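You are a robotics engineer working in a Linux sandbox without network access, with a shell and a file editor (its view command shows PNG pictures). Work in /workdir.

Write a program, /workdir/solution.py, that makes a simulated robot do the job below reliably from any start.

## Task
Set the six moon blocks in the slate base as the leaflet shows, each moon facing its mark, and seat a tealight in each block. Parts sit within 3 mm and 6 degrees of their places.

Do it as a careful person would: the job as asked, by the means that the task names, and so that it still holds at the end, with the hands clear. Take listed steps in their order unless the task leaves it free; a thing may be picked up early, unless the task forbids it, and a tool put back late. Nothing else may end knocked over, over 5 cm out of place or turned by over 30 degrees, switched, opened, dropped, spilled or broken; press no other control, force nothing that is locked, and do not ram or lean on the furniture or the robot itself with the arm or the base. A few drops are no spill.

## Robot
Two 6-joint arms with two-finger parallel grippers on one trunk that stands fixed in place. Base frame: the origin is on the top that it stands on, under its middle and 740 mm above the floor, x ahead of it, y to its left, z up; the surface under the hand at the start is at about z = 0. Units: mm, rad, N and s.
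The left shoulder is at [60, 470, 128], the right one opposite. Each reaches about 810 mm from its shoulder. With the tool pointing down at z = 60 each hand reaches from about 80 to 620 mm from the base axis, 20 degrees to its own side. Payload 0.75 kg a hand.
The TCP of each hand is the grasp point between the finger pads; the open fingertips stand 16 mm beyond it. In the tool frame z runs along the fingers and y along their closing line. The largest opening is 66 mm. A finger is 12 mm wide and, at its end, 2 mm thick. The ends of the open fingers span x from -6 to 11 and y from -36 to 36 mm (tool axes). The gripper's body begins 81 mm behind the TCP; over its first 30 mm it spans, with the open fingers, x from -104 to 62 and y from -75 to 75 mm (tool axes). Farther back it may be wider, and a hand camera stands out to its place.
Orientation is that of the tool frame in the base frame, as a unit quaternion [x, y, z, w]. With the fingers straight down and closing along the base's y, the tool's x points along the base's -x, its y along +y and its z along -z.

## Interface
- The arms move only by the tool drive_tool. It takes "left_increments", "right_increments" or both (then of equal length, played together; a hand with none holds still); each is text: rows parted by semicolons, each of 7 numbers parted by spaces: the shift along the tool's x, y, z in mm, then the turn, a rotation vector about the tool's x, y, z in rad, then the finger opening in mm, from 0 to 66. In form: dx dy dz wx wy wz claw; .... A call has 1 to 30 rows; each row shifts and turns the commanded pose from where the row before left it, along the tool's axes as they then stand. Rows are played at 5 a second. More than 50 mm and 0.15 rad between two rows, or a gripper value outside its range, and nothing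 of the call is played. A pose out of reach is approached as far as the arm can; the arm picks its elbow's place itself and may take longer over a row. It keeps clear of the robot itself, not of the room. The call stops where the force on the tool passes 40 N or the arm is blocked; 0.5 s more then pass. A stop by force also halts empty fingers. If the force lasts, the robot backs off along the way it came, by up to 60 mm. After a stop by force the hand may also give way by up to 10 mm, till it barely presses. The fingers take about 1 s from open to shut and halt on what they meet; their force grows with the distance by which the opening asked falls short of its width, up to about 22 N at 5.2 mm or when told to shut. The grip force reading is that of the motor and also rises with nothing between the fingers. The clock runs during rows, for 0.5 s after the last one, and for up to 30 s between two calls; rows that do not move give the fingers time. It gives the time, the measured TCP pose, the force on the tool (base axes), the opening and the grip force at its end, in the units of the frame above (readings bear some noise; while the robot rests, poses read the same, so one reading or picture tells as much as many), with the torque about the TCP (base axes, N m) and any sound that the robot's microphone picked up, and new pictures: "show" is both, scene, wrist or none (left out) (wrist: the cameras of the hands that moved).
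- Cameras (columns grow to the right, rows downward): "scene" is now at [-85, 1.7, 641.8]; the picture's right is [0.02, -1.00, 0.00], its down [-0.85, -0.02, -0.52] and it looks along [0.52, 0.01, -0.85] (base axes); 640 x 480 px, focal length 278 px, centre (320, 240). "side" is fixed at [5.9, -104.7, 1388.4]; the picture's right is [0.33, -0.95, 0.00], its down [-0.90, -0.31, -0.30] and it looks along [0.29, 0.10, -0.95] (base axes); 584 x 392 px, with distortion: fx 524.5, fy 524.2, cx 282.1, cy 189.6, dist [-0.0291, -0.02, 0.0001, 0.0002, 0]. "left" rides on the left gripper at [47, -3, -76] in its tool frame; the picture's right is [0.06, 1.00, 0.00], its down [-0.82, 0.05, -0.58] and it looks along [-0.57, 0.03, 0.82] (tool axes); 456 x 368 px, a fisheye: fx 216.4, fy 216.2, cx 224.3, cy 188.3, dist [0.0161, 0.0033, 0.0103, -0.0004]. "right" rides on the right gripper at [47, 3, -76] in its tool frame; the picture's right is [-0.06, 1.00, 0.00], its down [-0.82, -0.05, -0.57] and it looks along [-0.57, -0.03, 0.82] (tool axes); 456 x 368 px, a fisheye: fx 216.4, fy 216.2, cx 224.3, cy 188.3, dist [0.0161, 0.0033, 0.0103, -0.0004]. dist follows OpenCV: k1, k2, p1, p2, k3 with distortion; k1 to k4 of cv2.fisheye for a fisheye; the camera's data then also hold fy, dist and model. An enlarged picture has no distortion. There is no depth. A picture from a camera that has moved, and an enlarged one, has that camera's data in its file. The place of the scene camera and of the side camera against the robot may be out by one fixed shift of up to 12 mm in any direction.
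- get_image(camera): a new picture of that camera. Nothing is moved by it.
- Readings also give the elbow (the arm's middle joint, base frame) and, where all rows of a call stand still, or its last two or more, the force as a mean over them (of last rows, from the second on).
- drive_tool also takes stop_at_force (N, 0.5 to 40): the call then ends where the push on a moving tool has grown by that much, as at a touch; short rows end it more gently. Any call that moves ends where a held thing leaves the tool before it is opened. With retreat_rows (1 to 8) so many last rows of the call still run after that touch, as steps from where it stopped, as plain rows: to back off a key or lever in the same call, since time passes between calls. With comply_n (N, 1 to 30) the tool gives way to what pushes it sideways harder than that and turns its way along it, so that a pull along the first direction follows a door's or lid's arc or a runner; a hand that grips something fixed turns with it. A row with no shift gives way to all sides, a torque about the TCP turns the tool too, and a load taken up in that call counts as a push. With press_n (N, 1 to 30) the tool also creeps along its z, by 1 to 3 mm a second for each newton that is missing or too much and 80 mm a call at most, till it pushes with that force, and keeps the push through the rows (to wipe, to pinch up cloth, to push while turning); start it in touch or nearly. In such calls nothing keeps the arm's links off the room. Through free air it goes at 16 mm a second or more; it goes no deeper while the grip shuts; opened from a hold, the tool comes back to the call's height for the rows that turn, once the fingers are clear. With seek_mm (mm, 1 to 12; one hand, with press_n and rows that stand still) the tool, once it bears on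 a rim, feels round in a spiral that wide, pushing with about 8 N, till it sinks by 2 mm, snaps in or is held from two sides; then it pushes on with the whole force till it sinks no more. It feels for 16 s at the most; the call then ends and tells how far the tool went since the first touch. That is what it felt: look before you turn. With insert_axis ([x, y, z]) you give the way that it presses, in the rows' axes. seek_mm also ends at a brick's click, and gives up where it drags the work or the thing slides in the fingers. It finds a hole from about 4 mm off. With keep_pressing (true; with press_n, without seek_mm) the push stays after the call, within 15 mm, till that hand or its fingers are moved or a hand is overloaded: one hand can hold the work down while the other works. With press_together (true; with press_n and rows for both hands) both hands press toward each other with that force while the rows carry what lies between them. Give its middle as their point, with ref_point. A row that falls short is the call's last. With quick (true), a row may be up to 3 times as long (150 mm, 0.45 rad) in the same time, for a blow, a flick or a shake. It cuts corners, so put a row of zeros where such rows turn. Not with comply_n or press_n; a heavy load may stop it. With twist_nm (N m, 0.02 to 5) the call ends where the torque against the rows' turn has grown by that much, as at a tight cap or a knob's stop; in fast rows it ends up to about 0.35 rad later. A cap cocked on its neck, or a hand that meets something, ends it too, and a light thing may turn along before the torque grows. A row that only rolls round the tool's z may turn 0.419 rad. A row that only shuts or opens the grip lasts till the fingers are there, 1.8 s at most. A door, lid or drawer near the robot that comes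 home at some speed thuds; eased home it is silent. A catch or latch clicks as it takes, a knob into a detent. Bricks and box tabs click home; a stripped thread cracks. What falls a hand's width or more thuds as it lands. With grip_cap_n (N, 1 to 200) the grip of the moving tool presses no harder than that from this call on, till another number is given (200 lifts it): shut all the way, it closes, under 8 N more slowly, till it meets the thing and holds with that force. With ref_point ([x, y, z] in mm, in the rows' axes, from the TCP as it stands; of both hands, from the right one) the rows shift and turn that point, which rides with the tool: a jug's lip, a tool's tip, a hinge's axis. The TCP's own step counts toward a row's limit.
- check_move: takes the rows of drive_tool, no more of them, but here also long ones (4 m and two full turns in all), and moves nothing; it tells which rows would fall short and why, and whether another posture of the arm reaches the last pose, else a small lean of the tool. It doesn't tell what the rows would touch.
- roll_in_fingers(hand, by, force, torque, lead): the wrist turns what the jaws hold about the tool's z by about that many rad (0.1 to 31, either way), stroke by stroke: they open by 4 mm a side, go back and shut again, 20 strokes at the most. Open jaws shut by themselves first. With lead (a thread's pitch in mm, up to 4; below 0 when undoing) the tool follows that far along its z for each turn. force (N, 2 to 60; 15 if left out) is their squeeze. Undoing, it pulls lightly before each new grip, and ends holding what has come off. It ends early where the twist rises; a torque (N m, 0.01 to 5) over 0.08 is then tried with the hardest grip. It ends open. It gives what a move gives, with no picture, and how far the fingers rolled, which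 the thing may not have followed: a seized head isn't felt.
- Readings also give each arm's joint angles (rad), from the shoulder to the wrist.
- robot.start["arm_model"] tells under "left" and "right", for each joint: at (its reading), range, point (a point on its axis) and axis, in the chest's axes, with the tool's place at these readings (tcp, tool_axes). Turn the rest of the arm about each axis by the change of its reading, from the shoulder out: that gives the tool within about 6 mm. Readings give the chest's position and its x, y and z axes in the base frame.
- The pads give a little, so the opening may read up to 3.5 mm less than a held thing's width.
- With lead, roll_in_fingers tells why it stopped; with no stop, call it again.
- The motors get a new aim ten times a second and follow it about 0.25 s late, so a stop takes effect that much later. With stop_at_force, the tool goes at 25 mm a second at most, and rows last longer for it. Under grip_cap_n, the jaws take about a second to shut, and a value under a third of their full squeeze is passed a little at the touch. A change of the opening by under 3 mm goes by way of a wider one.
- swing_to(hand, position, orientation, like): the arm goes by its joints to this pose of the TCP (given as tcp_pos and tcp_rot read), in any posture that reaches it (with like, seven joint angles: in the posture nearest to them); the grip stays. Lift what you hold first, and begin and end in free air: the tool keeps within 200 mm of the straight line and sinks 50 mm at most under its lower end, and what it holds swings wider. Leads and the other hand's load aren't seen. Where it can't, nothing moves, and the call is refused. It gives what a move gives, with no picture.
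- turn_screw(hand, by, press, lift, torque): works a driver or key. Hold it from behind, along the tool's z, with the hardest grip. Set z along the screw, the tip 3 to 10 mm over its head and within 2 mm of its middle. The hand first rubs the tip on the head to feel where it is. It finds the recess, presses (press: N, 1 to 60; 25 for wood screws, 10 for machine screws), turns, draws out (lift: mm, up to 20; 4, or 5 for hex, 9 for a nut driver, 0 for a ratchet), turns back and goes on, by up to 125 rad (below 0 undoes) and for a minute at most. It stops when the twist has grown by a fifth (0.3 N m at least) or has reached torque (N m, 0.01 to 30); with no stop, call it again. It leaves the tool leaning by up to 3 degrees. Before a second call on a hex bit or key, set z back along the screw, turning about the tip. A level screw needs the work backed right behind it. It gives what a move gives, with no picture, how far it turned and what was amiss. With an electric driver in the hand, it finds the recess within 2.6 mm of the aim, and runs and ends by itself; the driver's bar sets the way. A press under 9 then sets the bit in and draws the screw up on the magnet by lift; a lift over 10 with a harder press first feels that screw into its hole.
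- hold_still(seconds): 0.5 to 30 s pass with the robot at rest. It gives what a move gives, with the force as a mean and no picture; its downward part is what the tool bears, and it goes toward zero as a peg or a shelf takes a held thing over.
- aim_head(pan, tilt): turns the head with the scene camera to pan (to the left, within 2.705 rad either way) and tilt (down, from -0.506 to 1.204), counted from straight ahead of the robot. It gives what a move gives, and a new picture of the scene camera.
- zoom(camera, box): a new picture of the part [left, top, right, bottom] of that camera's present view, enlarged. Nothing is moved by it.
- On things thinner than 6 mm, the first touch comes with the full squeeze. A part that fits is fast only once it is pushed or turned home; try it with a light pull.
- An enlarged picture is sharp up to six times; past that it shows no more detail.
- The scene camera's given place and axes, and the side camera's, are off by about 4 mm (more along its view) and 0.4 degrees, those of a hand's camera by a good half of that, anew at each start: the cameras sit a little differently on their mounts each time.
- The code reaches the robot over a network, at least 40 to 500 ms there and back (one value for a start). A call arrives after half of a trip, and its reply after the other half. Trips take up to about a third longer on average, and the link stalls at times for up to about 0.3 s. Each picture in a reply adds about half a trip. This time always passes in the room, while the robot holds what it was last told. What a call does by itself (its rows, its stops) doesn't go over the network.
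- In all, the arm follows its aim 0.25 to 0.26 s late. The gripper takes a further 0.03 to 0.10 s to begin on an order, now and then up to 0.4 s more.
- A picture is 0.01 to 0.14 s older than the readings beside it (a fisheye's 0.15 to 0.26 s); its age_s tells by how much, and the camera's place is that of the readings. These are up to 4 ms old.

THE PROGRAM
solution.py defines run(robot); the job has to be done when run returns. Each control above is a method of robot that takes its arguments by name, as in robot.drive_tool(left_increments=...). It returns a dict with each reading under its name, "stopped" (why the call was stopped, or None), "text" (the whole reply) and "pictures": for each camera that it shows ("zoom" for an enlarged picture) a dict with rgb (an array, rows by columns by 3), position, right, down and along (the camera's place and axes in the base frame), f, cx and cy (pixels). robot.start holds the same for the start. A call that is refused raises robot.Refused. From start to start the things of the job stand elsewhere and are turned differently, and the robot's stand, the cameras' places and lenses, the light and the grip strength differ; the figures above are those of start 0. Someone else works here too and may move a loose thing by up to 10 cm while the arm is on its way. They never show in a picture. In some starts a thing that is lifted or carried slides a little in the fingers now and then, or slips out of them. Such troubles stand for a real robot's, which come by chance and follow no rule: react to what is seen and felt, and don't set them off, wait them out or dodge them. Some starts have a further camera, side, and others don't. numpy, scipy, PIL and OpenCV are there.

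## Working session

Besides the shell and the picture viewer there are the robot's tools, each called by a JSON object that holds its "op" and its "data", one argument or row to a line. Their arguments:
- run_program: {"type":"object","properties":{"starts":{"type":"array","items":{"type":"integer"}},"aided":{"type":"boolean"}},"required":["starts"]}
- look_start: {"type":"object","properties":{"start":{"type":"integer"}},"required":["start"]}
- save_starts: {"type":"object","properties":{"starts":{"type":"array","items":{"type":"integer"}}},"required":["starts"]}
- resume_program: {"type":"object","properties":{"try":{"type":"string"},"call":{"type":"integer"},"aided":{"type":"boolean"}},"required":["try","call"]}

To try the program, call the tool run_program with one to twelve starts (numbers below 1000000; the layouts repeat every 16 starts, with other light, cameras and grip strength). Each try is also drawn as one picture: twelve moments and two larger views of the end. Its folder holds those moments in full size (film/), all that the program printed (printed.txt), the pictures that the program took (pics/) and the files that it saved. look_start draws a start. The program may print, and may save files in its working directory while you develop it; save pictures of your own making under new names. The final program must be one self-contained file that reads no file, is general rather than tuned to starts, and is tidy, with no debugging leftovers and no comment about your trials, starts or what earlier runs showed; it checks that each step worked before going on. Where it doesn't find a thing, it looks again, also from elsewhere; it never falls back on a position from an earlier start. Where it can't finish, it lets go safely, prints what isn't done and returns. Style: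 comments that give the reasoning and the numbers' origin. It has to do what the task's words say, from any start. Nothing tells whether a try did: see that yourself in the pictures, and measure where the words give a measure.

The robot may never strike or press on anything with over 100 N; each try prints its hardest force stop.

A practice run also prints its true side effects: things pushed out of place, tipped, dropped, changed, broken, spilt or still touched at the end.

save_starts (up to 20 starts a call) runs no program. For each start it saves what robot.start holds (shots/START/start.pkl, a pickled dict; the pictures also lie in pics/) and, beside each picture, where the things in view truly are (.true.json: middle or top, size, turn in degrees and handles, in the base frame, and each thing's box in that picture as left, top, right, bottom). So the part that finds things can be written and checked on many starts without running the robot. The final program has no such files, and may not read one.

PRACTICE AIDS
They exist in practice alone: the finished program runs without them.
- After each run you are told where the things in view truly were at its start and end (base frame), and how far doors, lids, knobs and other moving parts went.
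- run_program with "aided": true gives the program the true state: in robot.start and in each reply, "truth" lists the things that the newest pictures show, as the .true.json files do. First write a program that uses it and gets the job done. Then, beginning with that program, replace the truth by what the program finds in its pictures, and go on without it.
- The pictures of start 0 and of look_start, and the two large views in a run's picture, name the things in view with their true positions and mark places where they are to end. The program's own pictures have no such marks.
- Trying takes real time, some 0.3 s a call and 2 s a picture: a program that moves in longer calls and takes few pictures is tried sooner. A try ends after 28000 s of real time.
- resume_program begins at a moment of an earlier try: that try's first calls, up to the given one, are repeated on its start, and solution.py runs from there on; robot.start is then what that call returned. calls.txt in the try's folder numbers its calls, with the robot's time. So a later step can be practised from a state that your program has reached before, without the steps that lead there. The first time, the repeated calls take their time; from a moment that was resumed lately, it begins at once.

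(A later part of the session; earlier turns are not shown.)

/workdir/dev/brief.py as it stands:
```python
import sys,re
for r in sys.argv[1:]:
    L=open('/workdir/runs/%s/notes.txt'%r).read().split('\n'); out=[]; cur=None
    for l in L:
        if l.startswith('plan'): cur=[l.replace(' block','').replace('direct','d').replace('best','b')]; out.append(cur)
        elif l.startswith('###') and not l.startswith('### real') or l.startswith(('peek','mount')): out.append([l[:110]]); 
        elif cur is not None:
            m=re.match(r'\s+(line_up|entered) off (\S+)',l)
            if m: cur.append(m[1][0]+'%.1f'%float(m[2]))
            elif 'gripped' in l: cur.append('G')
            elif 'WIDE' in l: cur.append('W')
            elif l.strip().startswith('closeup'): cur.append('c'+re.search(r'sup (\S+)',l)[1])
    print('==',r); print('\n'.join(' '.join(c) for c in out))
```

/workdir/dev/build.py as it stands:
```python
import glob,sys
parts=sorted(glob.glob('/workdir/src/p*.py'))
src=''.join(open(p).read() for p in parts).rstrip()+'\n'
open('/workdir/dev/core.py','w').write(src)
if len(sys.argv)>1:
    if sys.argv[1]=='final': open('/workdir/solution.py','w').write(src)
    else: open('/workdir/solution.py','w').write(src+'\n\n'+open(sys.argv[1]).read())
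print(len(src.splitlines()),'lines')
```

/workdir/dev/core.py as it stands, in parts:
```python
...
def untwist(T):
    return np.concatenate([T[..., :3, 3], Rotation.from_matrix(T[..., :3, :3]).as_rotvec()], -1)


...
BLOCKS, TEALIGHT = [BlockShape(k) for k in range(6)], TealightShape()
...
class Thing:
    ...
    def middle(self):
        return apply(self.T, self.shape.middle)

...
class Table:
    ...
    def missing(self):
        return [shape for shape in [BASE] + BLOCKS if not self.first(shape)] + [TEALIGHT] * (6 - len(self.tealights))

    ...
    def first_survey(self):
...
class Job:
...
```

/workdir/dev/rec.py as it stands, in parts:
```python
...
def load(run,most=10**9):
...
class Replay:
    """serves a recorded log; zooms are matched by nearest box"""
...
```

{"op": "run_program", "data": {
  "starts": [0,2,4,5,9,12,14,15],
  "aided": true
}}

```text
start 0: the program ran to its end; ended at 701 s after 327 calls; force stops 0; side effects: none; picture: runs/016_start0/film.png
truly, at the start (base frame, mm): slate base middle [427.0, 55.0, 8.0], turned -91.0 degrees; thin crescent moon block middle [139.0, -78.0, 23.0], turned -108.0 degrees; wide crescent moon block middle [485.0, 343.0, 26.0], turned 5.0 degrees; half moon block middle [375.0, -384.0, 29.0], turned 30.0 degrees; gibbous moon block middle [315.0, 438.0, 32.0], turned 54.0 degrees; nearly full moon block middle [528.0, 71.0, 35.0], turned -15.0 degrees; full moon block middle [511.0, 423.0, 38.0], turned -64.0 degrees; unlit tealight middle [412.0, 302.0, 9.0], turned 89.0 degrees; unlit tealight middle [294.0, 184.0, 9.0], turned -78.0 degrees; unlit tealight middle [524.0, 203.0, 9.0], turned -52.0 degrees; unlit tealight middle [434.0, -190.0, 9.0], turned 124.0 degrees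; unlit tealight middle [379.0, -277.0, 9.0], turned -166.0 degrees; unlit tealight middle [309.0, 32.0, 9.0], turned -36.0 degrees; leaflet middle [680.0, 121.0, 133.0], turned -90.0 degrees
truly, at the end (base frame, mm): slate base middle [427.0, 55.0, 8.0], turned -91.0 degrees; thin crescent moon block middle [437.0, 215.0, 31.0], turned -91.0 degrees; wide crescent moon block middle [436.0, 150.0, 34.0], turned -91.0 degrees; half moon block middle [435.0, 87.0, 37.0], turned -91.0 degrees; gibbous moon block middle [434.0, 22.0, 40.0], turned -91.0 degrees; nearly full moon block middle [433.0, -41.0, 43.0], turned -91.0 degrees; full moon block middle [432.0, -105.0, 46.0], turned -91.0 degrees; unlit tealight middle [437.0, 215.0, 54.0], turned 32.0 degrees; unlit tealight middle [437.0, 151.0, 60.0], turned -160.0 degrees; unlit tealight middle [435.0, 88.0, 66.0], turned -102.0 degrees; unlit tealight middle [432.0, -41.0, 78.0], turned 100.0 degrees; unlit tealight middle [431.0, -105.0, 84.0], turned -96.0 degrees; unlit tealight middle [434.0, 23.0, 72.0], turned -169.0 degrees; new pane middle [260.0, -700.0, 12.0], turned -70.0 degrees; cracked pane middle [495.0, -670.0, 12.0], turned -90.0 degrees; top dome middle [265.0, 800.0, 23.0], turned -90.0 degrees
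the gibbous moon block is no longer where it was
All six blocks are set, each with its tealight.
real 1257 cpu 155

start 2: the program ran to its end; ended at 650 s after 313 calls; force stops 0; side effects: none; picture: runs/016_start2/film.png
truly, at the start (base frame, mm): slate base middle [421.0, -44.0, 8.0], turned 78.0 degrees; thin crescent moon block middle [258.0, -245.0, 23.0], turned 144.0 degrees; wide crescent moon block middle [271.0, 417.0, 26.0], turned -17.0 degrees; half moon block middle [340.0, -362.0, 29.0], turned 121.0 degrees; gibbous moon block middle [316.0, 203.0, 32.0], turned -3.0 degrees; nearly full moon block middle [502.0, -304.0, 35.0], turned -28.0 degrees; full moon block middle [529.0, 323.0, 38.0], turned -92.0 degrees; unlit tealight middle [213.0, 177.0, 9.0], turned -87.0 degrees; unlit tealight middle [127.0, -44.0, 9.0], turned -166.0 degrees; unlit tealight middle [320.0, 337.0, 9.0], turned 171.0 degrees; unlit tealight middle [271.0, -67.0, 9.0], turned 61.0 degrees; unlit tealight middle [113.0, -310.0, 9.0], turned -112.0 degrees; unlit tealight middle [198.0, -158.0, 9.0], turned -68.0 degrees; leaflet middle [629.0, -30.0, 133.0], turned -90.0 degrees
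truly, at the end (base frame, mm): slate base middle [421.0, -44.0, 8.0], turned 78.0 degrees; thin crescent moon block middle [383.0, -199.0, 31.0], turned 78.0 degrees; wide crescent moon block middle [395.0, -136.0, 34.0], turned 78.0 degrees; half moon block middle [407.0, -74.0, 37.0], turned 78.0 degrees; gibbous moon block middle [421.0, -11.0, 40.0], turned 78.0 degrees; nearly full moon block middle [433.0, 51.0, 43.0], turned 78.0 degrees; full moon block middle [446.0, 114.0, 46.0], turned 79.0 degrees; unlit tealight middle [446.0, 113.0, 84.0], turned 80.0 degrees; unlit tealight middle [394.0, -136.0, 60.0], turned -23.0 degrees; unlit tealight middle [434.0, 51.0, 78.0], turned -101.0 degrees; unlit tealight middle [421.0, -12.0, 72.0], turned 24.0 degrees; unlit tealight middle [383.0, -199.0, 54.0], turned -129.0 degrees; unlit tealight middle [408.0, -74.0, 66.0], turned -74.0 degrees; tent spire middle [295.0, 700.0, 34.0], turned -90.0 degrees; top dome middle [215.0, 700.0, 23.0], turned -90.0 degrees; large dome middle [215.0, 775.0, 30.0], turned -90.0 degrees
All six blocks are set, each with its tealight.
real 1193 cpu 155

start 4: the program ran to its end; ended at 737 s after 281 calls; force stops 0; side effects: none; picture: runs/016_start4/film.png
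truly, at the start (base frame, mm): slate base middle [228.0, 70.0, 8.0], turned -90.0 degrees; thin crescent moon block middle [374.0, -292.0, 23.0], turned -18.0 degrees; wide crescent moon block middle [349.0, 414.0, 26.0], turned -130.0 degrees; half moon block middle [80.0, -175.0, 29.0], turned -174.0 degrees; gibbous moon block middle [141.0, 278.0, 32.0], turned -75.0 degrees; nearly full moon block middle [405.0, -189.0, 35.0], turned 115.0 degrees; full moon block middle [107.0, 94.0, 38.0], turned -131.0 degrees; unlit tealight middle [114.0, 199.0, 9.0], turned 115.0 degrees; unlit tealight middle [197.0, 322.0, 9.0], turned -169.0 degrees; unlit tealight middle [83.0, 7.0, 9.0], turned -21.0 degrees; unlit tealight middle [17.0, 99.0, 9.0], turned -101.0 degrees; unlit tealight middle [191.0, -187.0, 9.0], turned 166.0 degrees; unlit tealight middle [320.0, 82.0, 9.0], turned -79.0 degrees; leaflet middle [470.0, 87.0, 133.0], turned -91.0 degrees
truly, at the end (base frame, mm): slate base middle [228.0, 70.0, 8.0], turned -90.0 degrees; thin crescent moon block middle [235.0, 231.0, 31.0], turned -90.0 degrees; wide crescent moon block middle [235.0, 167.0, 34.0], turned -90.0 degrees; half moon block middle [235.0, 102.0, 37.0], turned -90.0 degrees; gibbous moon block middle [235.0, 39.0, 40.0], turned -90.0 degrees; nearly full moon block middle [235.0, -25.0, 43.0], turned -90.0 degrees; full moon block middle [235.0, -90.0, 46.0], turned -90.0 degrees; unlit tealight middle [234.0, 38.0, 72.0], turned 73.0 degrees; unlit tealight middle [234.0, 102.0, 66.0], turned -131.0 degrees; unlit tealight middle [235.0, -25.0, 78.0], turned -134.0 degrees; unlit tealight middle [235.0, 231.0, 54.0], turned 64.0 degrees; unlit tealight middle [235.0, -90.0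, 84.0], turned -129.0 degrees; unlit tealight middle [235.0, 167.0, 60.0], turned -25.0 degrees; cracked pane middle [295.0, -670.0, 12.0], turned -90.0 degrees; new pane middle [60.0, -700.0, 12.0], turned -70.0 degrees; tent spire middle [145.0, 800.0, 34.0], turned -90.0 degrees
the tealight is no longer where it was
All six blocks are set, each with its tealight.
real 1281 cpu 141

start 5: the program ran to its end; ended at 717 s after 351 calls; force stops 0; side effects: none; picture: runs/016_start5/film.png
truly, at the start (base frame, mm): slate base middle [422.0, -7.0, 8.0], turned -91.0 degrees; thin crescent moon block middle [141.0, -116.0, 23.0], turned 81.0 degrees; wide crescent moon block middle [394.0, 319.0, 26.0], turned 49.0 degrees; half moon block middle [218.0, -351.0, 29.0], turned 87.0 degrees; gibbous moon block middle [147.0, 245.0, 32.0], turned 150.0 degrees; nearly full moon block middle [478.0, -302.0, 35.0], turned -173.0 degrees; full moon block middle [522.0, 305.0, 38.0], turned -171.0 degrees; unlit tealight middle [252.0, 163.0, 9.0], turned -115.0 degrees; unlit tealight middle [334.0, 166.0, 9.0], turned -167.0 degrees; unlit tealight middle [518.0, 2.0, 9.0], turned 18.0 degrees; unlit tealight middle [236.0, 23.0, 9.0], turned -30.0 degrees; unlit tealight middle [523.0, 113.0, 9.0], turned 4.0 degrees; unlit tealight middle [216.0, -179.0, 9.0], turned 85.0 degrees; leaflet middle [679.0, 20.0, 133.0], turned -90.0 degrees
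truly, at the end (base frame, mm): slate base middle [423.0, -7.0, 8.0], turned -91.0 degrees; thin crescent moon block middle [431.0, 153.0, 31.0], turned -91.0 degrees; wide crescent moon block middle [431.0, 90.0, 34.0], turned -90.0 degrees; half moon block middle [429.0, 25.0, 37.0], turned -91.0 degrees; gibbous moon block middle [430.0, -38.0, 40.0], turned -91.0 degrees; nearly full moon block middle [429.0, -102.0, 43.0], turned -90.0 degrees; full moon block middle [428.0, -167.0, 46.0], turned -91.0 degrees; unlit tealight middle [429.0, 25.0, 66.0], turned -1.0 degrees; unlit tealight middle [432.0, 154.0, 54.0], turned -61.0 degrees; unlit tealight middle [431.0, -38.0, 72.0], turned 129.0 degrees; unlit tealight middle [429.0, -103.0, 78.0], turned -109.0 degrees; unlit tealight middle [430.0, 90.0, 60.0], turned -60.0 degrees; unlit tealight middle [428.0, -167.0, 84.0], turned -151.0 degrees; top dome middle [265.0, 750.0, 23.0], turned -90.0 degrees; tent spire middle [345.0, 750.0, 34.0], turned -90.0 degrees; new pane middle [260.0, -750.0, 12.0], turned -70.0 degrees
the wide crescent block is no longer where it was
All six blocks are set, each with its tealight.
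real 1346 cpu 163

start 9: the program ran to its end; ended at 615 s after 276 calls; force stops 0; side effects: none; picture: runs/016_start9/film.png
truly, at the start (base frame, mm): slate base middle [351.0, -116.0, 8.0], turned -87.0 degrees; thin crescent moon block middle [186.0, -90.0, 23.0], turned 147.0 degrees; wide crescent moon block middle [302.0, 361.0, 26.0], turned -49.0 degrees; half moon block middle [281.0, -394.0, 29.0], turned 156.0 degrees; gibbous moon block middle [111.0, 265.0, 32.0], turned -34.0 degrees; nearly full moon block middle [445.0, -397.0, 35.0], turned -32.0 degrees; full moon block middle [443.0, 254.0, 38.0], turned 160.0 degrees; unlit tealight middle [204.0, 259.0, 9.0], turned 86.0 degrees; unlit tealight middle [233.0, 99.0, 9.0], turned -73.0 degrees; unlit tealight middle [37.0, -197.0, 9.0], turned 149.0 degrees; unlit tealight middle [124.0, 24.0, 9.0], turned -101.0 degrees; unlit tealight middle [227.0, 163.0, 9.0], turned 155.0 degrees; unlit tealight middle [132.0, -197.0, 9.0], turned 158.0 degrees; leaflet middle [528.0, -34.0, 133.0], turned -91.0 degrees
truly, at the end (base frame, mm): slate base middle [352.0, -116.0, 8.0], turned -87.0 degrees; thin crescent moon block middle [350.0, 45.0, 31.0], turned -87.0 degrees; wide crescent moon block middle [356.0, -19.0, 38.0], turned -87.0 degrees; half moon block middle [356.0, -83.0, 37.0], turned -87.0 degrees; gibbous moon block middle [361.0, -147.0, 40.0], turned -87.0 degrees; nearly full moon block middle [364.0, -211.0, 43.0], turned -87.0 degrees; full moon block middle [367.0, -274.0, 46.0], turned -87.0 degrees; unlit tealight middle [350.0, 46.0, 54.0], turned -174.0 degrees; unlit tealight middle [233.0, 99.0, 9.0], turned -73.0 degrees; unlit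 tealight middle [37.0, -197.0, 9.0], turned 149.0 degrees; unlit tealight middle [124.0, 24.0, 9.0], turned -101.0 degrees; unlit tealight middle [214.0, -56.0, 9.0], turned 153.0 degrees; unlit tealight middle [132.0, -197.0, 9.0], turned 158.0 degrees; tent spire middle [195.0, 700.0, 34.0], turned -90.0 degrees; top dome middle [115.0, 700.0, 23.0], turned -90.0 degrees; cracked pane middle [345.0, -770.0, 12.0], turned -90.0 degrees
the wide crescent block is no longer where it was
Giving up: the wide crescent block is nowhere to be seen.
the wide crescent block is not set; the wide crescent block has no tealight; the half moon block has no tealight; the gibbous moon block has no tealight; the nearly full moon block has no tealight; the full moon block has no tealight
real 1091 cpu 134

start 12: the program ran to its end; ended at 862 s after 351 calls; force stops 0; side effects: none; picture: runs/016_start12/film.png
truly, at the start (base frame, mm): slate base middle [367.0, 44.0, 8.0], turned -88.0 degrees; thin crescent moon block middle [182.0, 59.0, 23.0], turned 25.0 degrees; wide crescent moon block middle [396.0, 356.0, 26.0], turned 104.0 degrees; half moon block middle [254.0, -34.0, 29.0], turned 84.0 degrees; gibbous moon block middle [274.0, 359.0, 32.0], turned -27.0 degrees; nearly full moon block middle [447.0, -230.0, 35.0], turned 153.0 degrees; full moon block middle [479.0, 154.0, 38.0], turned 86.0 degrees; unlit tealight middle [190.0, 203.0, 9.0], turned -161.0 degrees; unlit tealight middle [216.0, -191.0, 9.0], turned -15.0 degrees; unlit tealight middle [263.0, 265.0, 9.0], turned 151.0 degrees; unlit tealight middle [513.0, 283.0, 9.0], turned -179.0 degrees; unlit tealight middle [470.0, -35.0, 9.0], turned -73.0 degrees; unlit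 tealight middle [155.0, -258.0, 9.0], turned -25.0 degrees; leaflet middle [624.0, -38.0, 133.0], turned -90.0 degrees
truly, at the end (base frame, mm): slate base middle [367.0, 44.0, 8.0], turned -88.0 degrees; thin crescent moon block middle [368.0, 205.0, 31.0], turned -87.0 degrees; wide crescent moon block middle [371.0, 141.0, 34.0], turned -88.0 degrees; half moon block middle [374.0, 76.0, 37.0], turned -88.0 degrees; gibbous moon block middle [376.0, 13.0, 40.0], turned -88.0 degrees; nearly full moon block middle [379.0, -51.0, 43.0], turned -88.0 degrees; full moon block middle [381.0, -115.0, 46.0], turned -88.0 degrees; unlit tealight middle [368.0, 205.0, 54.0], turned 11.0 degrees; unlit tealight middle [376.0, 13.0, 72.0], turned -38.0 degrees; unlit tealight middle [371.0, 141.0, 60.0], turned 3.0 degrees; unlit tealight middle [373.0, 76.0, 66.0], turned 17.0 degrees; unlit tealight middle [379.0, -50.0, 78.0], turned -22.0 degrees; unlit tealight middle [380.0, -114.0, 84.0], turned -123.0 degrees; new pane middle [210.0, -700.0, 12.0], turned -70.0 degrees; cracked pane middle [445.0, -670.0, 12.0], turned -90.0 degrees
the left arm fell short: stopped in row 11 (left hand): the held thing left the tool; the commanded pose is now the measured one
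All six blocks are set, each with its tealight.
real 1473 cpu 174

start 14: the program ran to its end; ended at 600 s after 232 calls; force stops 0; side effects: none; picture: runs/016_start14/film.png
truly, at the start (base frame, mm): slate base middle [308.0, -77.0, 8.0], turned -89.0 degrees; thin crescent moon block middle [233.0, -454.0, 23.0], turned 57.0 degrees; wide crescent moon block middle [235.0, 380.0, 26.0], turned -2.0 degrees; half moon block middle [51.0, -120.0, 29.0], turned -96.0 degrees; gibbous moon block middle [400.0, 269.0, 32.0], turned -14.0 degrees; nearly full moon block middle [488.0, -220.0, 35.0], turned 49.0 degrees; full moon block middle [142.0, 127.0, 38.0], turned 61.0 degrees; unlit tealight middle [323.0, 203.0, 9.0], turned 80.0 degrees; unlit tealight middle [387.0, 168.0, 9.0], turned -139.0 degrees; unlit tealight middle [180.0, 33.0, 9.0], turned 100.0 degrees; unlit tealight middle [212.0, -212.0, 9.0], turned 175.0 degrees; unlit tealight middle [274.0, -332.0, 9.0], turned 62.0 degrees; unlit tealight middle [120.0, -262.0, 9.0], turned -16.0 degrees; leaflet middle [563.0, 79.0, 133.0], turned -90.0 degrees
truly, at the end (base frame, mm): slate base middle [309.0, -78.0, 8.0], turned -89.0 degrees; thin crescent moon block middle [314.0, 83.0, 31.0], turned -89.0 degrees; wide crescent moon block middle [315.0, 18.0, 34.0], turned -89.0 degrees; half moon block middle [51.0, -120.0, 29.0], turned -96.0 degrees; gibbous moon block middle [157.0, -106.0, 32.0], turned -104.0 degrees; nearly full moon block middle [488.0, -220.0, 35.0], turned 49.0 degrees; full moon block middle [142.0, 127.0, 38.0], turned 61.0 degrees; unlit tealight middle [323.0, 203.0, 9.0], turned 80.0 degrees; unlit tealight middle [387.0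, 168.0, 9.0], turned -139.0 degrees; unlit tealight middle [180.0, 33.0, 9.0], turned 100.0 degrees; unlit tealight middle [212.0, -212.0, 9.0], turned 175.0 degrees; unlit tealight middle [274.0, -332.0, 9.0], turned 62.0 degrees; unlit tealight middle [120.0, -262.0, 9.0], turned -16.0 degrees; tent spire middle [245.0, 700.0, 34.0], turned -90.0 degrees; top dome middle [165.0, 700.0, 23.0], turned -90.0 degrees; large dome middle [165.0, 775.0, 30.0], turned -90.0 degrees
the half moon block won't go into its place
the half moon block is no longer where it was
the half moon block is no longer where it was
the half moon block won't go into its place
the half moon block is no longer where it was
the half moon block is no longer where it was
the half moon block is no longer where it was
the half moon block is no longer where it was
Giving up: eight tries in a row have failed.
the half moon block is not set; the gibbous moon block is not set; the nearly full moon block is not set; the full moon block is not set; the thin crescent block has no tealight; the wide crescent block has no tealight; the half moon block has no tealight; the gibbous moon block has no tealight; the nearly full moon block has no tealight; the full moon block has no tealight
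real 1186 cpu 147

start 15: the program ran to its end; ended at 1234 s after 460 calls; force stops 0; side effects: none; picture: runs/016_start15/film.png
truly, at the start (base frame, mm): slate base middle [360.0, -32.0, 8.0], turned -90.0 degrees; thin crescent moon block middle [91.0, -87.0, 23.0], turned 89.0 degrees; wide crescent moon block middle [329.0, 431.0, 26.0], turned -56.0 degrees; half moon block middle [458.0, -263.0, 29.0], turned 90.0 degrees; gibbous moon block middle [115.0, 64.0, 32.0], turned 42.0 degrees; nearly full moon block middle [180.0, -319.0, 35.0], turned -156.0 degrees; full moon block middle [509.0, 279.0, 38.0], turned 142.0 degrees; unlit tealight middle [264.0, 101.0, 9.0], turned -165.0 degrees; unlit tealight middle [477.0, -86.0, 9.0], turned -108.0 degrees; unlit tealight middle [230.0, 224.0, 9.0], turned -113.0 degrees; unlit tealight middle [302.0, -368.0, 9.0], turned 33.0 degrees; unlit tealight middle [210.0, 6.0, 9.0], turned -120.0 degrees; unlit tealight middle [212.0, -177.0, 9.0], turned -51.0 degrees; leaflet middle [627.0, -63.0, 133.0], turned -91.0 degrees
truly, at the end (base frame, mm): slate base middle [364.0, -12.0, 8.0], turned -90.0 degrees; thin crescent moon block middle [91.0, -87.0, 23.0], turned 89.0 degrees; wide crescent moon block middle [388.0, 260.0, 26.0], turned -73.0 degrees; half moon block middle [458.0, -263.0, 29.0], turned 90.0 degrees; gibbous moon block middle [115.0, 64.0, 32.0], turned 42.0 degrees; nearly full moon block middle [180.0, -319.0, 35.0], turned -156.0 degrees; full moon block middle [509.0, 279.0, 38.0], turned 142.0 degrees; unlit tealight middle [264.0, 101.0, 9.0], turned -165.0 degrees; unlit tealight middle [477.0, -86.0, 9.0], turned -108.0 degrees; unlit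 tealight middle [230.0, 224.0, 9.0], turned -113.0 degrees; unlit tealight middle [302.0, -368.0, 9.0], turned 33.0 degrees; unlit tealight middle [210.0, 6.0, 9.0], turned -120.0 degrees; unlit tealight middle [212.0, -177.0, 9.0], turned -51.0 degrees; tent spire middle [295.0, 700.0, 34.0], turned -90.0 degrees; top dome middle [215.0, 700.0, 23.0], turned -90.0 degrees; new pane middle [210.0, -800.0, 12.0], turned -70.0 degrees
the thin crescent block won't go into its place
the thin crescent block won't go into its place
the thin crescent block is no longer where it was
the thin crescent block won't go into its place
the slate base is no longer where it was
the thin crescent block won't go into its place
the thin crescent block won't go into its place
the thin crescent block won't go into its place
Giving up: eight tries in a row have failed.
the thin crescent block is not set; the wide crescent block is not set; the half moon block is not set; the gibbous moon block is not set; the nearly full moon block is not set; the full moon block is not set; the thin crescent block has no tealight; the wide crescent block has no tealight; the half moon block has no tealight; the gibbous moon block has no tealight; the nearly full moon block has no tealight; the full moon block has no tealight
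real 2548 cpu 256
```

```bash
cd /workdir; python3 dev/brief.py 016_start9 016_start14 016_start15 | cut -c1-200 | head -50; grep -m1 -A22 "plan half moon" runs/016_start14/notes.txt | cut -c1-200
```

```text
== 016_start9
mount {'x': array([-4.23, -0.51,  1.01])}
mount {'x': array([-2.72, -3.02, -0.62])}
peek {'moon': array([-1.  ,  0.  , -0.49, -1.  ])}
plan thin crescent [183. -96.]  1.2 right final tilt 16 l0.7 G l0.2 e0.1 c1.0
plan wide crescent [301. 355.]  0.7 left final tilt 16 l1.1 G l1.6 e0.0 c1.0
plan half moon [ 276. -401.]  0.0 right final tilt 0 l0.7 G l1.1 e1.1 c1.0
plan gibbous moon [110. 259.]  5.1 left via [210. -40.] tilt 8 l0.6 G c1.0
plan gibbous moon [211. -42.]  0.0 right final tilt 0 l0.2 G l0.6 e0.3 c1.0
plan nearly full moon [ 440. -405.]  0.0 right final tilt 0 l1.5 G l0.4 e0.4 c1.0
peek {'moon': array([-1.,  1., -1., -1.])}
plan full moon [442. 247.]  5.1 left via [210. -40.] tilt 8 l1.0 G c1.0
plan full moon [212. -42.]  0.0 right final tilt 0 l1.1 G l0.4 e-0.2 c1.0
plan tealight [203. 253.]  0.1 left final tilt 8 l0.3 G l1.7 l0.6 e0.7 c1.0
plan tealight [225. 157.]  0.8 left final tilt 16 l0.6 G l2.0 l0.8 e5.2 e4.4 W c0.52
### the wide crescent block is no longer where it was
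### Giving up: the wide crescent block is nowhere to be seen.
### the wide crescent block is not set; the wide crescent block has no tealight; the half moon block has no te
== 016_start14
mount {'x': array([-2.75, -0.13,  0.69])}
mount {'x': array([-4.7 ,  1.7 ,  3.04])}
peek {'moon': array([-0.67,  1.  ,  0.  , -0.54])}
plan thin crescent [ 226. -454.]  1.5 right final tilt 23 l0.4 G l0.9 e6.7 e6.7 e0.2 c1.0
plan wide crescent [226. 381.]  0.1 left final tilt 8 l1.1 G l2.4 l0.9 e1.5 e-0.1 c1.0
plan half moon [397. 272.]  0.6 left final tilt 16 l5.1 l1.6 l0.4 G l0.7 e13.8 e13.8 e7.9 l0.8 e6.1 e6.2 e6.0 l1.7 l16.8 l0.5 e5.9 e5.9 e6.3 l4.4 l4.3 l0.2 e5.9 e5.8 e6.2 c0.85
### the half moon block won't go into its place
plan half moon [435.  56.]  0.6 left final tilt 16 W
### the half moon block is no longer where it was
plan half moon [435.  56.]  1.5 left final tilt 30 W
### the half moon block is no longer where it was
plan half moon [435.  56.]  1.6 left final tilt 30 l1.0 G l1.1 e6.0 e5.9 e6.1 l17.1 l1.0 e6.1 e6.1 e6.9 l6.7 l2.5 l1.0 e6.0 e6.0 e6.0 l9.4 l2.4 l0.6 e6.0 e6.0 e6.4 c0.74
### the half moon block won't go into its place
plan half moon [ 151. -107.]  0.0 right final tilt 0 W W
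### the half moon block is no longer where it was
plan half moon [ 151. -106.]  0.4 right final tilt 16 W
### the half moon block is no longer where it was
plan half moon [ 151. -106.]  1.7 right final tilt 16 W
### the half moon block is no longer where it was
plan half moon [ 151. -106.]  3.0 left final tilt 16 W
### the half moon block is no longer where it was
### Giving up: eight tries in a row have failed.
### the half moon block is not set; the gibbous moon block is not set; the nearly full moon block is not set; 
== 016_start15
mount {'x': array([-3.26, -2.01,  1.77])}
mount {'x': array([-4.36,  0.09,  3.83])}
plan thin crescent [339. 437.]  0.1 left final tilt 0 l0.6 G l0.9 e5.8 e5.7 e6.3 l16.9 l1.9 l2.0 l2.0 l0.8 e5.9 e5.8 e5.9 l10.3 l1.5 e5.9 e5.9 e5.9 l16.8 l1.9 l1.2 e5.9 e6.0 e6.2 c0.46
### the thin crescent block won't go into its place
plan thin crescent [398. 244.]  0.1 left final tilt 0 l0.4 G l1.6 e6.5 e6.5 e6.8 l9.9 l1.8 l0.1 e6.4 e6.4 e7.2 l3.7 l1.4 e6.4 e6.4 e7.3 l10.4 l1.4 e6.2 e6.3 e6.4 c0.7
### the thin crescent block won't go into its place
plan thin crescent [273.  40.]  0.1 left final tilt 0 W
plan half moon block [397. 272.]  0.6 left final tilt 16
  L20 t163.1 l at [390. 264. 106.] dT [-2.8 -0.8  4.4 -3.1 -2.2 -0.5] sup 129/149 tgt 1.00 [-0.8 -0.4 -0. ]  
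  L21 t166.2 l at [391. 270.  81.] dT [-0.3  3.6 -0.  -0.6  0.1  0.4] sup 121/126 tgt 0.99 [-0.3 -0.2 -0. ]  
     line_up off 5.14 [-1.14 -5.76 31.62] [-0.46 -0.16 -0.68] sag [2.0, 0.0, -9.0, 10.0, 13.0, -7.0] F [0.7, -0.7, 3.5]
  L22 t169.5 l at [392. 272.  82.] dT [-0.5  0.1  0.4  0.2  0.5  0. ] sup 115/118 tgt 0.99 [-0.2 -0.2 -0. ]  
     line_up off 1.63 [ 1.22 -0.49 31.77] [ 0.14 -0.57 -0.1 ] sag [-0.0, -3.0, -3.0, 11.0, 11.0, -12.0] F [1.0, -0.8, 3.2]
  L23 t172.8 l at [390. 272.  80.] dT [-0.3  0.3 -0.2  0.2  0.3  0.1] sup 122/123 tgt 1.00 [-0.2 -0.1 -0. ]  
     line_up off 0.36 [-0.69 -0.37 30.65] [ 0.11 -0.48  0.11] sag [1.0, -4.0, -8.0, 6.0, 17.0, -3.0] F [1.0, -1.2, 3.1]
    gripped w 51.5 grip err [ 1.27  0.55 -0.44 -0.37 -0.13 -0.23]
  L24 t189.0 l at [304. -39. 130.] dT [-4.9 18.1 -2.5  1.3 -0.5  0.4] sup 301/310 tgt 0.99 [ 0.2  0.1 -0.1] held 0.89 [-1.4  0.1  0.3 -0.5 -1.5  0.1] tru-tcp [  0.  -8. -24.]
  L25 t193.7 l at [304. -39.  73.] dT [ 0.5 -0.5 -0.2  0.1  0.2  0. ] sup 265/274 tgt 0.98 [-0.  -0.1  0. ] held 0.92 [ 0.1  0.1  0.1 -0.1  0.2 -0.1] tru-tcp [  0.  -9. -24.]
     line_up off 0.67 [-1.69 -0.21 16.21] [-0.3  -0.07 -0.13] sag [3.0, -7.0, 2.0, -4.0, -5.0, -4.0] F [-0.6, 0.3, 2.2]
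  L26 t197.3 l at [306. -43.  70.] dT [ 0.   0.2  0.1 -0.  -0.1 -0.1] sup 278/287 tgt 0.99 [-0.  -0.1  0. ] held 0.96 [-0.5 -0.  -0.7  0.1 -3.5  0. ] tru-tcp [ -0.  -8. -23.]
     entered off 13.79 [-0.25 -1.51 13.79] [ 2.15 -0.05 -0.03] sag [3.0, -7.0, 2.0, -4.0, -5.0, -4.0] F [-2.3, 6.3, 17.9]
  L27 t200.2 l at [307. -43.  70.] dT [-0.  -0.  -0.3  0.1  0.1  0.1] sup 279/284 tgt 1.00 [-0. -0. -0.] held 0.97 [-0.1 -0.  -0.1 -0.1 -0.7  0. ] tru-tcp [ -0.  -8. -23.]
     entered off 13.77 [ 0.59 -0.98 13.77] [ 2.72 -0.07  0.01] sag [3.0, -7.0, 2.0, -4.0, -5.0, -4.0] F [-2.8, 7.4, 11.2]
  L28 t207.1 l at [304. -42.  64.] dT [ 0.3 -0.3  0.4  0.  -0.2 -0.1] sup 252/268 tgt 0.96 [ 0.  -0.1  0. ] held 0.96 [-0.2 -0.  -0.2 -0.2 -1.   0.1] tru-tcp [  1.  -8. -23.]
     entered off 7.86 [-0.4   0.25  7.86] [ 3.19 -1.15  0.42] sag [3.0, -7.0, 2.0, -4.0, -5.0, -4.0] F [1.4, -1.9, 0.5]
  L29 t210.9 l at [305. -39.  75.] dT [ 0.5  0.7 -0.   0.   0.1  0.1] sup 263/279 tgt 0.96 [ 0.   0.1 -0. ] held 0.95 [ 0.   0.   0.1 -0.1  0.2 -0.1] tru-tcp [  0.  -9. -22.]
     line_up off 0.75 [-1.72 -0.52 18.61] [-0.51 -0.04  0.01] sag [2.0, 1.0, -6.0, -3.0, -1.0, -3.0] F [1.4, -1.0, 2.9]
  L30 t214.4 l at [307. -40.  62.] dT [ 0.  -0.2  0.3 -0.   0.1  0. ] sup 240/250 tgt 1.00 [-0. -0.  0.] held 0.92 [-0.1  0.  -0.2 -0.1 -1.2 -0.1] tru-tcp [ -1.  -9. -23.]
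     entered off 6.07 [ 0.7  -0.58  6.07] [ 0.1   0.08 -0.02] sag [2.0, 1.0, -6.0, -3.0, -1.0, -3.0] F [-0.6, 1.4, 12.1]
  L31 t217.4 l at [307. -40.  62.] dT [ 0.   0.1 -0.1  0.  -0.1  0. ] sup 238/251 tgt 0.99 [ 0.  0. -0.] held 0.93 [-0.   0.  -0.  -0.1 -0.3 -0. ] tru-tcp [ -1.  -9. -23.]
```

```bash
cd /workdir; python3 dev/build.py; cat > /tmp/d.py <<'EOF'
import sys,pickle; sys.path.insert(0,'/workdir/dev')
import core; from core import *
from rec import *
np.set_printoptions(precision=1,suppress=True,linewidth=200)
ims=[]
def note(k,L):
    if k=='identify' and L['shape'] in BLOCKS:
        print('   ',L['shape'].name,L['thing'].middle.round(0),'sup',L['support'] and round(L['support'],2),'fitted z %.1f'%L['fitted'][2,3],'mark %.2f'%L['_'])
        if not ims or ims[-1] is not L['view']: ims.append(L['view']); print('^ new')
core.note=note
for run in sys.argv[1:]:
    log=load(run,60); rb=Replay(log,loose=True); job=Job(rb); tb=job.table; tb.first_survey()
    print([(t.shape.name[:8],t.middle[:2].round(0)) for t in tb.blocks],tb.missing(),untwist(tb.correction))
    print([(t['name'][:8],t['centre'][:2]) for t in log[0][2]['truth'] if 'block' in t['name']])
I=[cv2.resize(np.clip(v.rgb*v.mat,0,255).astype(np.uint8)[:,:,::-1],(320,240),interpolation=cv2.INTER_AREA) for v in ims]
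while len(I)%4: I.append(I[0]*0)
cv2.imwrite('/tmp/m.png',np.vstack([np.hstack(I[i:i+4]) for i in range(0,len(I),4)]))
EOF
python3 /tmp/d.py 016_start14 016_start15 | cut -c1-330 | awk '/sup 0.[0-6]/{next} {print}' | sed 's/ moon block//; s/array//g'
```

```text
1664 lines
    full [131. 126.  38.] sup 0.96 fitted z -5.0 mark 3.97
^ new
    nearly full [133. 127.  35.] sup 0.93 fitted z 3.2 mark 3.95
    gibbous [135. 129.  32.] sup 0.75 fitted z 11.3 mark 3.81
    half [138. 130.  29.] sup 0.78 fitted z 12.6 mark 3.72
    wide crescent block [140. 131.  26.] sup 0.75 fitted z 18.5 mark 3.68
    half [  41. -121.   29.] sup 0.95 fitted z -3.9 mark 3.97
^ new
    wide crescent block [  42. -122.   26.] sup 0.9 fitted z 4.5 mark 3.97
    gibbous [  41. -120.   32.] sup 0.98 fitted z -10.2 mark 3.93
    thin crescent block [  43. -122.   23.] sup 0.79 fitted z 14.5 mark 3.88
    nearly full [  40. -119.   35.] sup 0.98 fitted z -16.6 mark 3.64
    wide crescent block [223. 377.  26.] sup 1.0 fitted z -6.3 mark 3.92
^ new
    thin crescent block [226. 381.  23.] sup 0.81 fitted z -0.3 mark 3.79
    half [220. 373.  29.] sup 0.8 fitted z -11.5 mark 3.55
    nearly full [214. 366.  35.] sup 0.74 fitted z -20.1 mark 3.13
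    thin crescent block [ 223. -454.   23.] sup 1.0 fitted z -5.1 mark 3.93
^ new
    half [ 217. -445.   29.] sup 0.78 fitted z -13.8 mark 3.29
    half [392. 270.  29.] sup 0.82 fitted z -0.5 mark 3.85
^ new
    nearly full [383. 264.  35.] sup 0.81 fitted z -11.7 mark 3.59
    nearly full [ 476. -220.   35.] sup 1.0 fitted z -5.3 mark 3.95
^ new
[('full moo', ([134., 128.])), ('gibbous ', ([  41., -119.])), ('wide cre', ([226., 381.])), ('thin cre', ([ 226., -454.])), ('half moo', ([396., 272.])), ('nearly f', ([ 479., -220.]))] [] [ 0.9  1.2  3.5  0.  -0.   0. ]
[('thin cre', [233.0, -454.0]), ('wide cre', [235.0, 380.0]), ('half moo', [51.0, -120.0]), ('gibbous ', [400.0, 269.0]), ('nearly f', [488.0, -220.0]), ('full moo', [142.0, 127.0])]
    nearly full [ 175. -311.   35.] sup 1.0 fitted z -11.4 mark 3.95
^ new
    gibbous [ 177. -314.   32.] sup 0.87 fitted z -3.2 mark 3.93
    half [ 180. -317.   29.] sup 0.82 fitted z 0.6 mark 3.81
    wide crescent block [ 182. -320.   26.] sup 0.81 fitted z 6.3 mark 3.72
    full [ 172. -308.   38.] sup 0.83 fitted z -16.8 mark 3.70
    half [115.  67.  29.] sup 0.92 fitted z -2.1 mark 3.97
^ new
    gibbous [114.  66.  32.] sup 0.98 fitted z -10.7 mark 3.97
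    wide crescent block [117.  68.  26.] sup 0.78 fitted z 4.1 mark 3.93
    thin crescent block [120.  68.  23.] sup 0.79 fitted z 6.9 mark 3.85
    full [112.  66.  38.] sup 0.89 fitted z -24.0 mark 3.52
    thin crescent block [ 89. -82.  23.] sup 0.93 fitted z -11.8 mark 3.97
^ new
    wide crescent block [ 88. -82.  26.] sup 0.94 fitted z -19.3 mark 3.87
    half [ 87. -81.  29.] sup 0.87 fitted z -25.8 mark 3.43
    full [ 81. -78.  38.] sup 0.7 fitted z -41.6 mark 2.77
    full [504. 275.  38.] sup 1.0 fitted z -12.3 mark 3.89
^ new
    half [521. 283.  29.] sup 0.82 fitted z 5.0 mark 3.65
    thin crescent block [533. 289.  23.] sup 0.81 fitted z 15.0 mark 3.59
    thin crescent block [332. 430.  23.] sup 0.88 fitted z -2.0 mark 3.81
^ new
    half [324. 422.  29.] sup 0.78 fitted z -12.9 mark 3.59
    half [ 448. -258.   29.] sup 1.0 fitted z -13.4 mark 3.91
^ new
[('nearly f', ([ 180., -318.])), ('gibbous ', ([118.,  66.])), ('wide cre', ([ 91., -84.])), ('full moo', ([514., 278.])), ('thin cre', ([339., 437.])), ('half moo', ([ 458., -264.]))] [] [ 0.5 -1.3 10.7 -0.  -0.   0. ]
[('thin cre', [91.0, -87.0]), ('wide cre', [329.0, 431.0]), ('half moo', [458.0, -263.0]), ('gibbous ', [115.0, 64.0]), ('nearly f', [180.0, -319.0]), ('full moo', [509.0, 279.0])]
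```

View /tmp/m.png

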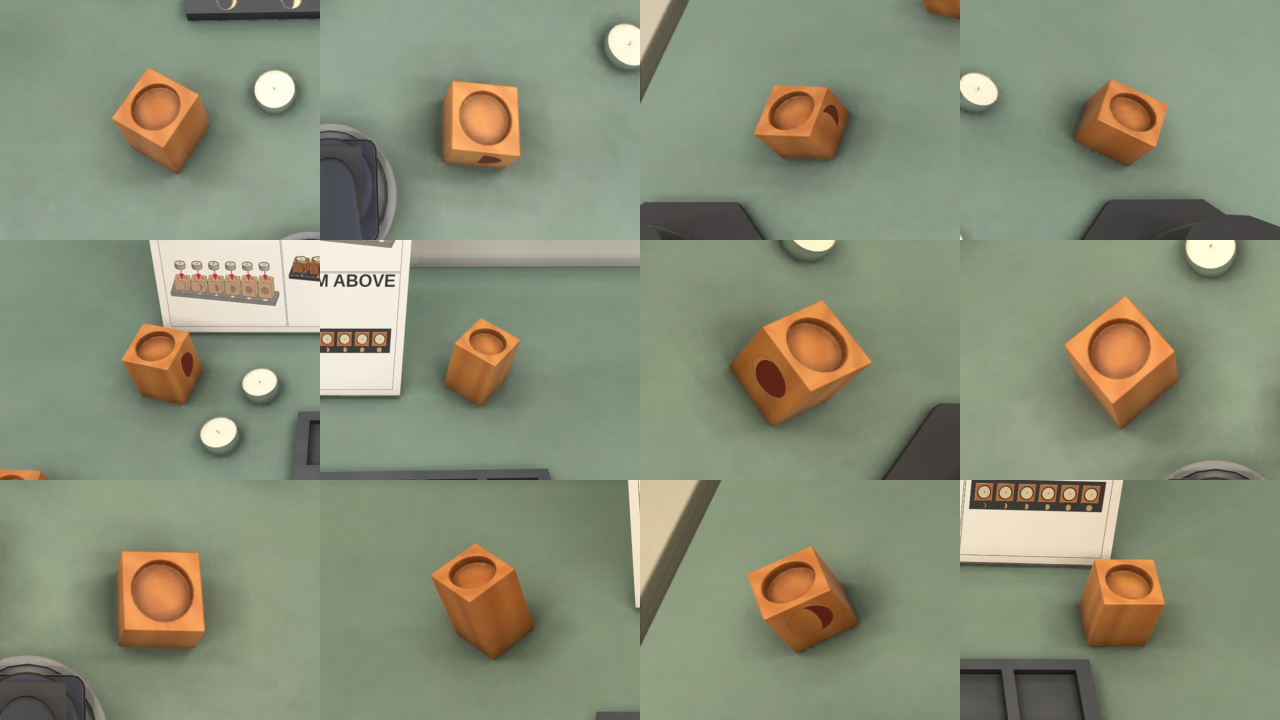

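```bash
cd /workdir; grep -A24 "plan tealight \[225. 157" runs/016_start9/notes.txt | cut -c1-200; python3 - <<'EOF'
import sys,pickle; sys.path.insert(0,'dev')
from core import *
from rec import load
log=load('016_start9'); Ls=pickle.load(open('runs/016_start9/looks.pkl','rb')); L=[l for l in Ls if l['held']==2][-7:]
for i in range(L[2]['call']-1,L[-1]['call']+4):
    n,a,o=log[i]
    if n=='drive_tool': print(i,[k for k in a if 'incr' not in k],o['left_tcp_pos'],o['left_contact_force'],o['left_width'],o['stopped'],[l for l in o['text'].split('\n') if not l.startswith(('left_','right_','clock','chest','head','truth'))])
    else: print(i,n,[(t['name'][:6],t['centre'],[v for k,v in t.items() if 'tilt' in k or 'lean' in k]) for t in o.get('truth',[]) if 'wide' in t['name'] or ('tea' in t['name'] and t['centre'][2]>56)])
ims=[cv2.imread('runs/016_start9/look%03d.jpg'%l['n'])[60:400,60:400] for l in L[1:]]
cv2.imwrite('/tmp/m.png',np.vstack([np.hstack(ims[:3]),np.hstack(ims[3:])]))
EOF
```

```text
plan tealight [225. 157.]  0.8 left final tilt 16
  L49 t438.3 l at [216. 153.  66.] dT [ 1.4 -1.4  1.1  0.1  0.5 -0.1] sup 112/112 tgt 1.00 [ 0.1 -0.5 -0. ]  
  L50 t441.3 l at [224. 160.  42.] dT [-0.3  0.5  0.3 -0.2  0.3 -0. ] sup 88/88 tgt 1.00 [-0.  0. -0.]  
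     line_up off 0.58 [-1.06 -0.9  16.48] [-0.33  0.29 -0.15] sag [3.0, 5.0, -4.0, 2.0, 2.0, -2.0] F [-0.5, -1.2, 3.3]
    gripped w 36.5 grip err [-0.09  0.44 -0.97  0.32 -0.39  0.16]
  L51 t449.7 l at [348. -22. 108.] dT [ 1.2 -1.7  0.2  0.6  0.2 -0.1] sup 328/348 tgt 1.00 [0.1 0.  0. ] held 0.94 [ 0.  -0.4 -0.9 -0.  -0.  -0. ] tru-tcp [  6.  -0. -15.]
  L52 t453.2 l at [347. -25.  92.] dT [ 0.2  0.1 -0.2 -0.  -0.1  0.1] sup 302/331 tgt 0.91 [0.1 0.  0. ] held 0.83 [-0.  -0.1  1.8 -0.   0.  -0. ] tru-tcp [  6.  -2. -14.]
     line_up off 2.01 [-2.05 -2.59 14.93] [ 0.09  0.48 -0.29] sag [0.0, -3.0, 1.0, 3.0, -3.0, -6.0] F [1.0, -1.3, 2.1]
  L53 t457.1 l at [347. -22.  89.] dT [ 0.2 -0.1  0.4 -0.1 -0.  -0. ] sup 299/328 tgt 1.00 [ 0.1 -0.1  0. ] held 0.74 [ 0.1 -0.1 -0.3 -0.  -0.  -0. ] tru-tcp [  6.  -1. -15.]
     line_up off 0.78 [-1.71  0.2  11.63] [ 0.16  0.23 -0.01] sag [0.0, -5.0, -10.0, 4.0, 6.0, -4.0] F [1.7, -4.5, 1.7]
  L54 t460.6 l at [349. -23.  82.] dT [-0.3 -0.  -0.2  0.   0.1 -0.2] sup 300/328 tgt 0.92 [-0.1  0.1  0. ] held 0.94 [ 0.1  0.2 -0.1 -0.  -0.   0. ] tru-tcp [  6.  -1. -14.]
     entered off 5.15 [ 0.27 -0.17  5.15] [-0.23  0.03  0.08] sag [0.0, -5.0, -10.0, 4.0, 6.0, -4.0] F [-0.2, -1.7, 2.8]
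  L55 t463.9 l at [350. -22.  82.] dT [ 0.2  0.   0.1 -0.1 -0.2  0.1] sup 300/325 tgt 1.00 [-0.  0.  0.] held 0.94 [ 0.   0.  -0.1 -0.  -0.   0. ] tru-tcp [  5.  -1. -14.]
     entered off 4.39 [ 0.53 -0.42  4.39] [-0.28 -0.01  0.04] sag [0.0, -5.0, -10.0, 4.0, 6.0, -4.0] F [1.3, -1.4, 1.3]
  L56 t482.7 l at [354. -21.  78.] dT [ 0.1  0.3  0.   0.   0.1 -0.2] sup 273/324 tgt 0.38 [0.1 0.1 0.1] held 1.00 [ 0.2  0.2 -0.9 -0.  -0.   0. ] tru-tcp [  5.  -2. -14.]
  L57 t482.7 l WIDE at [354. -21.  78.] dT [ 0.1  0.3  0.1  0.   0.1 -0.2] sup 272/323 tgt 0.37 [0.1 0.1 0.1] held 0.97 [ 1.3  0.3 -2.3 -0.3  4.6 -0.1] tru-tcp [  5.  -2. -14.]
### the wide crescent block is no longer where it was
-- call 222 t 482.7 missing []
  L58 t489.7 l at [241. -43.  38.] dT [ 0.5  0.5 -1.9 -0.6  0.9 -0.1] sup 89/94  held 0.94 [-0.3  0.  -1.6  0.   0.1  0. ] tru-tcp [  6.  -0. -13.]
   check wide crescent block [351. -26.  34.] sup 0.66 [-1.96 -0.31] -0.1
   closeup wide crescent block [351. -26.  34.] sup 0.52 [-1.89 -0.39] -0.7
  L59 t511.6 r at [ 229. -105.  184.] dT [-1.5 -0.3 -0.4 -0.1 -0.3 -0. ] sup 416/469   
-- call 235 t 511.6 missing ['wide crescent block']
  L60 t520.4 l at [207. 340. 188.] dT [ 0.  -0.4 -1.2 -0.   0.1  0.1] sup 88/102   
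-- call 238 t 520.4 missing ['wide crescent block']
217 [] [347.5, -18.0, 80.0] [-0.2, -1.7, 2.8] 36.5 None ["left joints allow a turn about the tool's z of: [5.934, -0.175]"]
218 zoom [('wide c', [353.0, -19.0, 34.0], [0]), ('unlit ', [353.0, -19.0, 66.0], [1])]
219 [] [347.7, -18.0, 79.3] [1.3, -1.4, 1.3] 36.5 None ["left joints allow a turn about the tool's z of: [5.934, -0.175]"]
220 zoom [('wide c', [353.0, -19.0, 34.0], [0]), ('unlit ', [353.0, -19.0, 65.0], [1])]
221 ['press_n', 'seek_mm', 'insert_axis'] [352.3, -16.5, 75.2] [-7.9, -1.9, 9.6] 36.5 None ["left joints allow a turn about the tool's z of: [5.76, -0.175]", 'the left tool went since the first touch: [3.5, 1.6, 0.6]']
222 zoom [('wide c', [355.0, -19.0, 35.0], [3]), ('unlit ', [357.0, -18.0, 61.0], [2])]
223 [] [239.3, -39.9, 35.6] [-0.3, -1.7, 3.4] 36.7 None ["left joints allow a turn about the tool's z of: [5.76, -0.175]"]
224 zoom [('wide c', [356.0, -19.0, 38.0], [11])]
225 [] [208.5, -53.8, 27.1] [0.9, -0.4, 2.7] 36.7 None ["left joints allow a turn about the tool's z of: [5.76, -0.175]"]
226 [] [208.2, -55.0, 22.3] [0.0, 0.3, 7.8] 36.7 None ["left joints allow a turn about the tool's z of: [5.76, -0.175]"]
227 [] [208.8, -56.7, 22.6] [0.8, -4.7, 0.7] 55.6 None ["left joints allow a turn about the tool's z of: [5.76, -0.175]"]
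```

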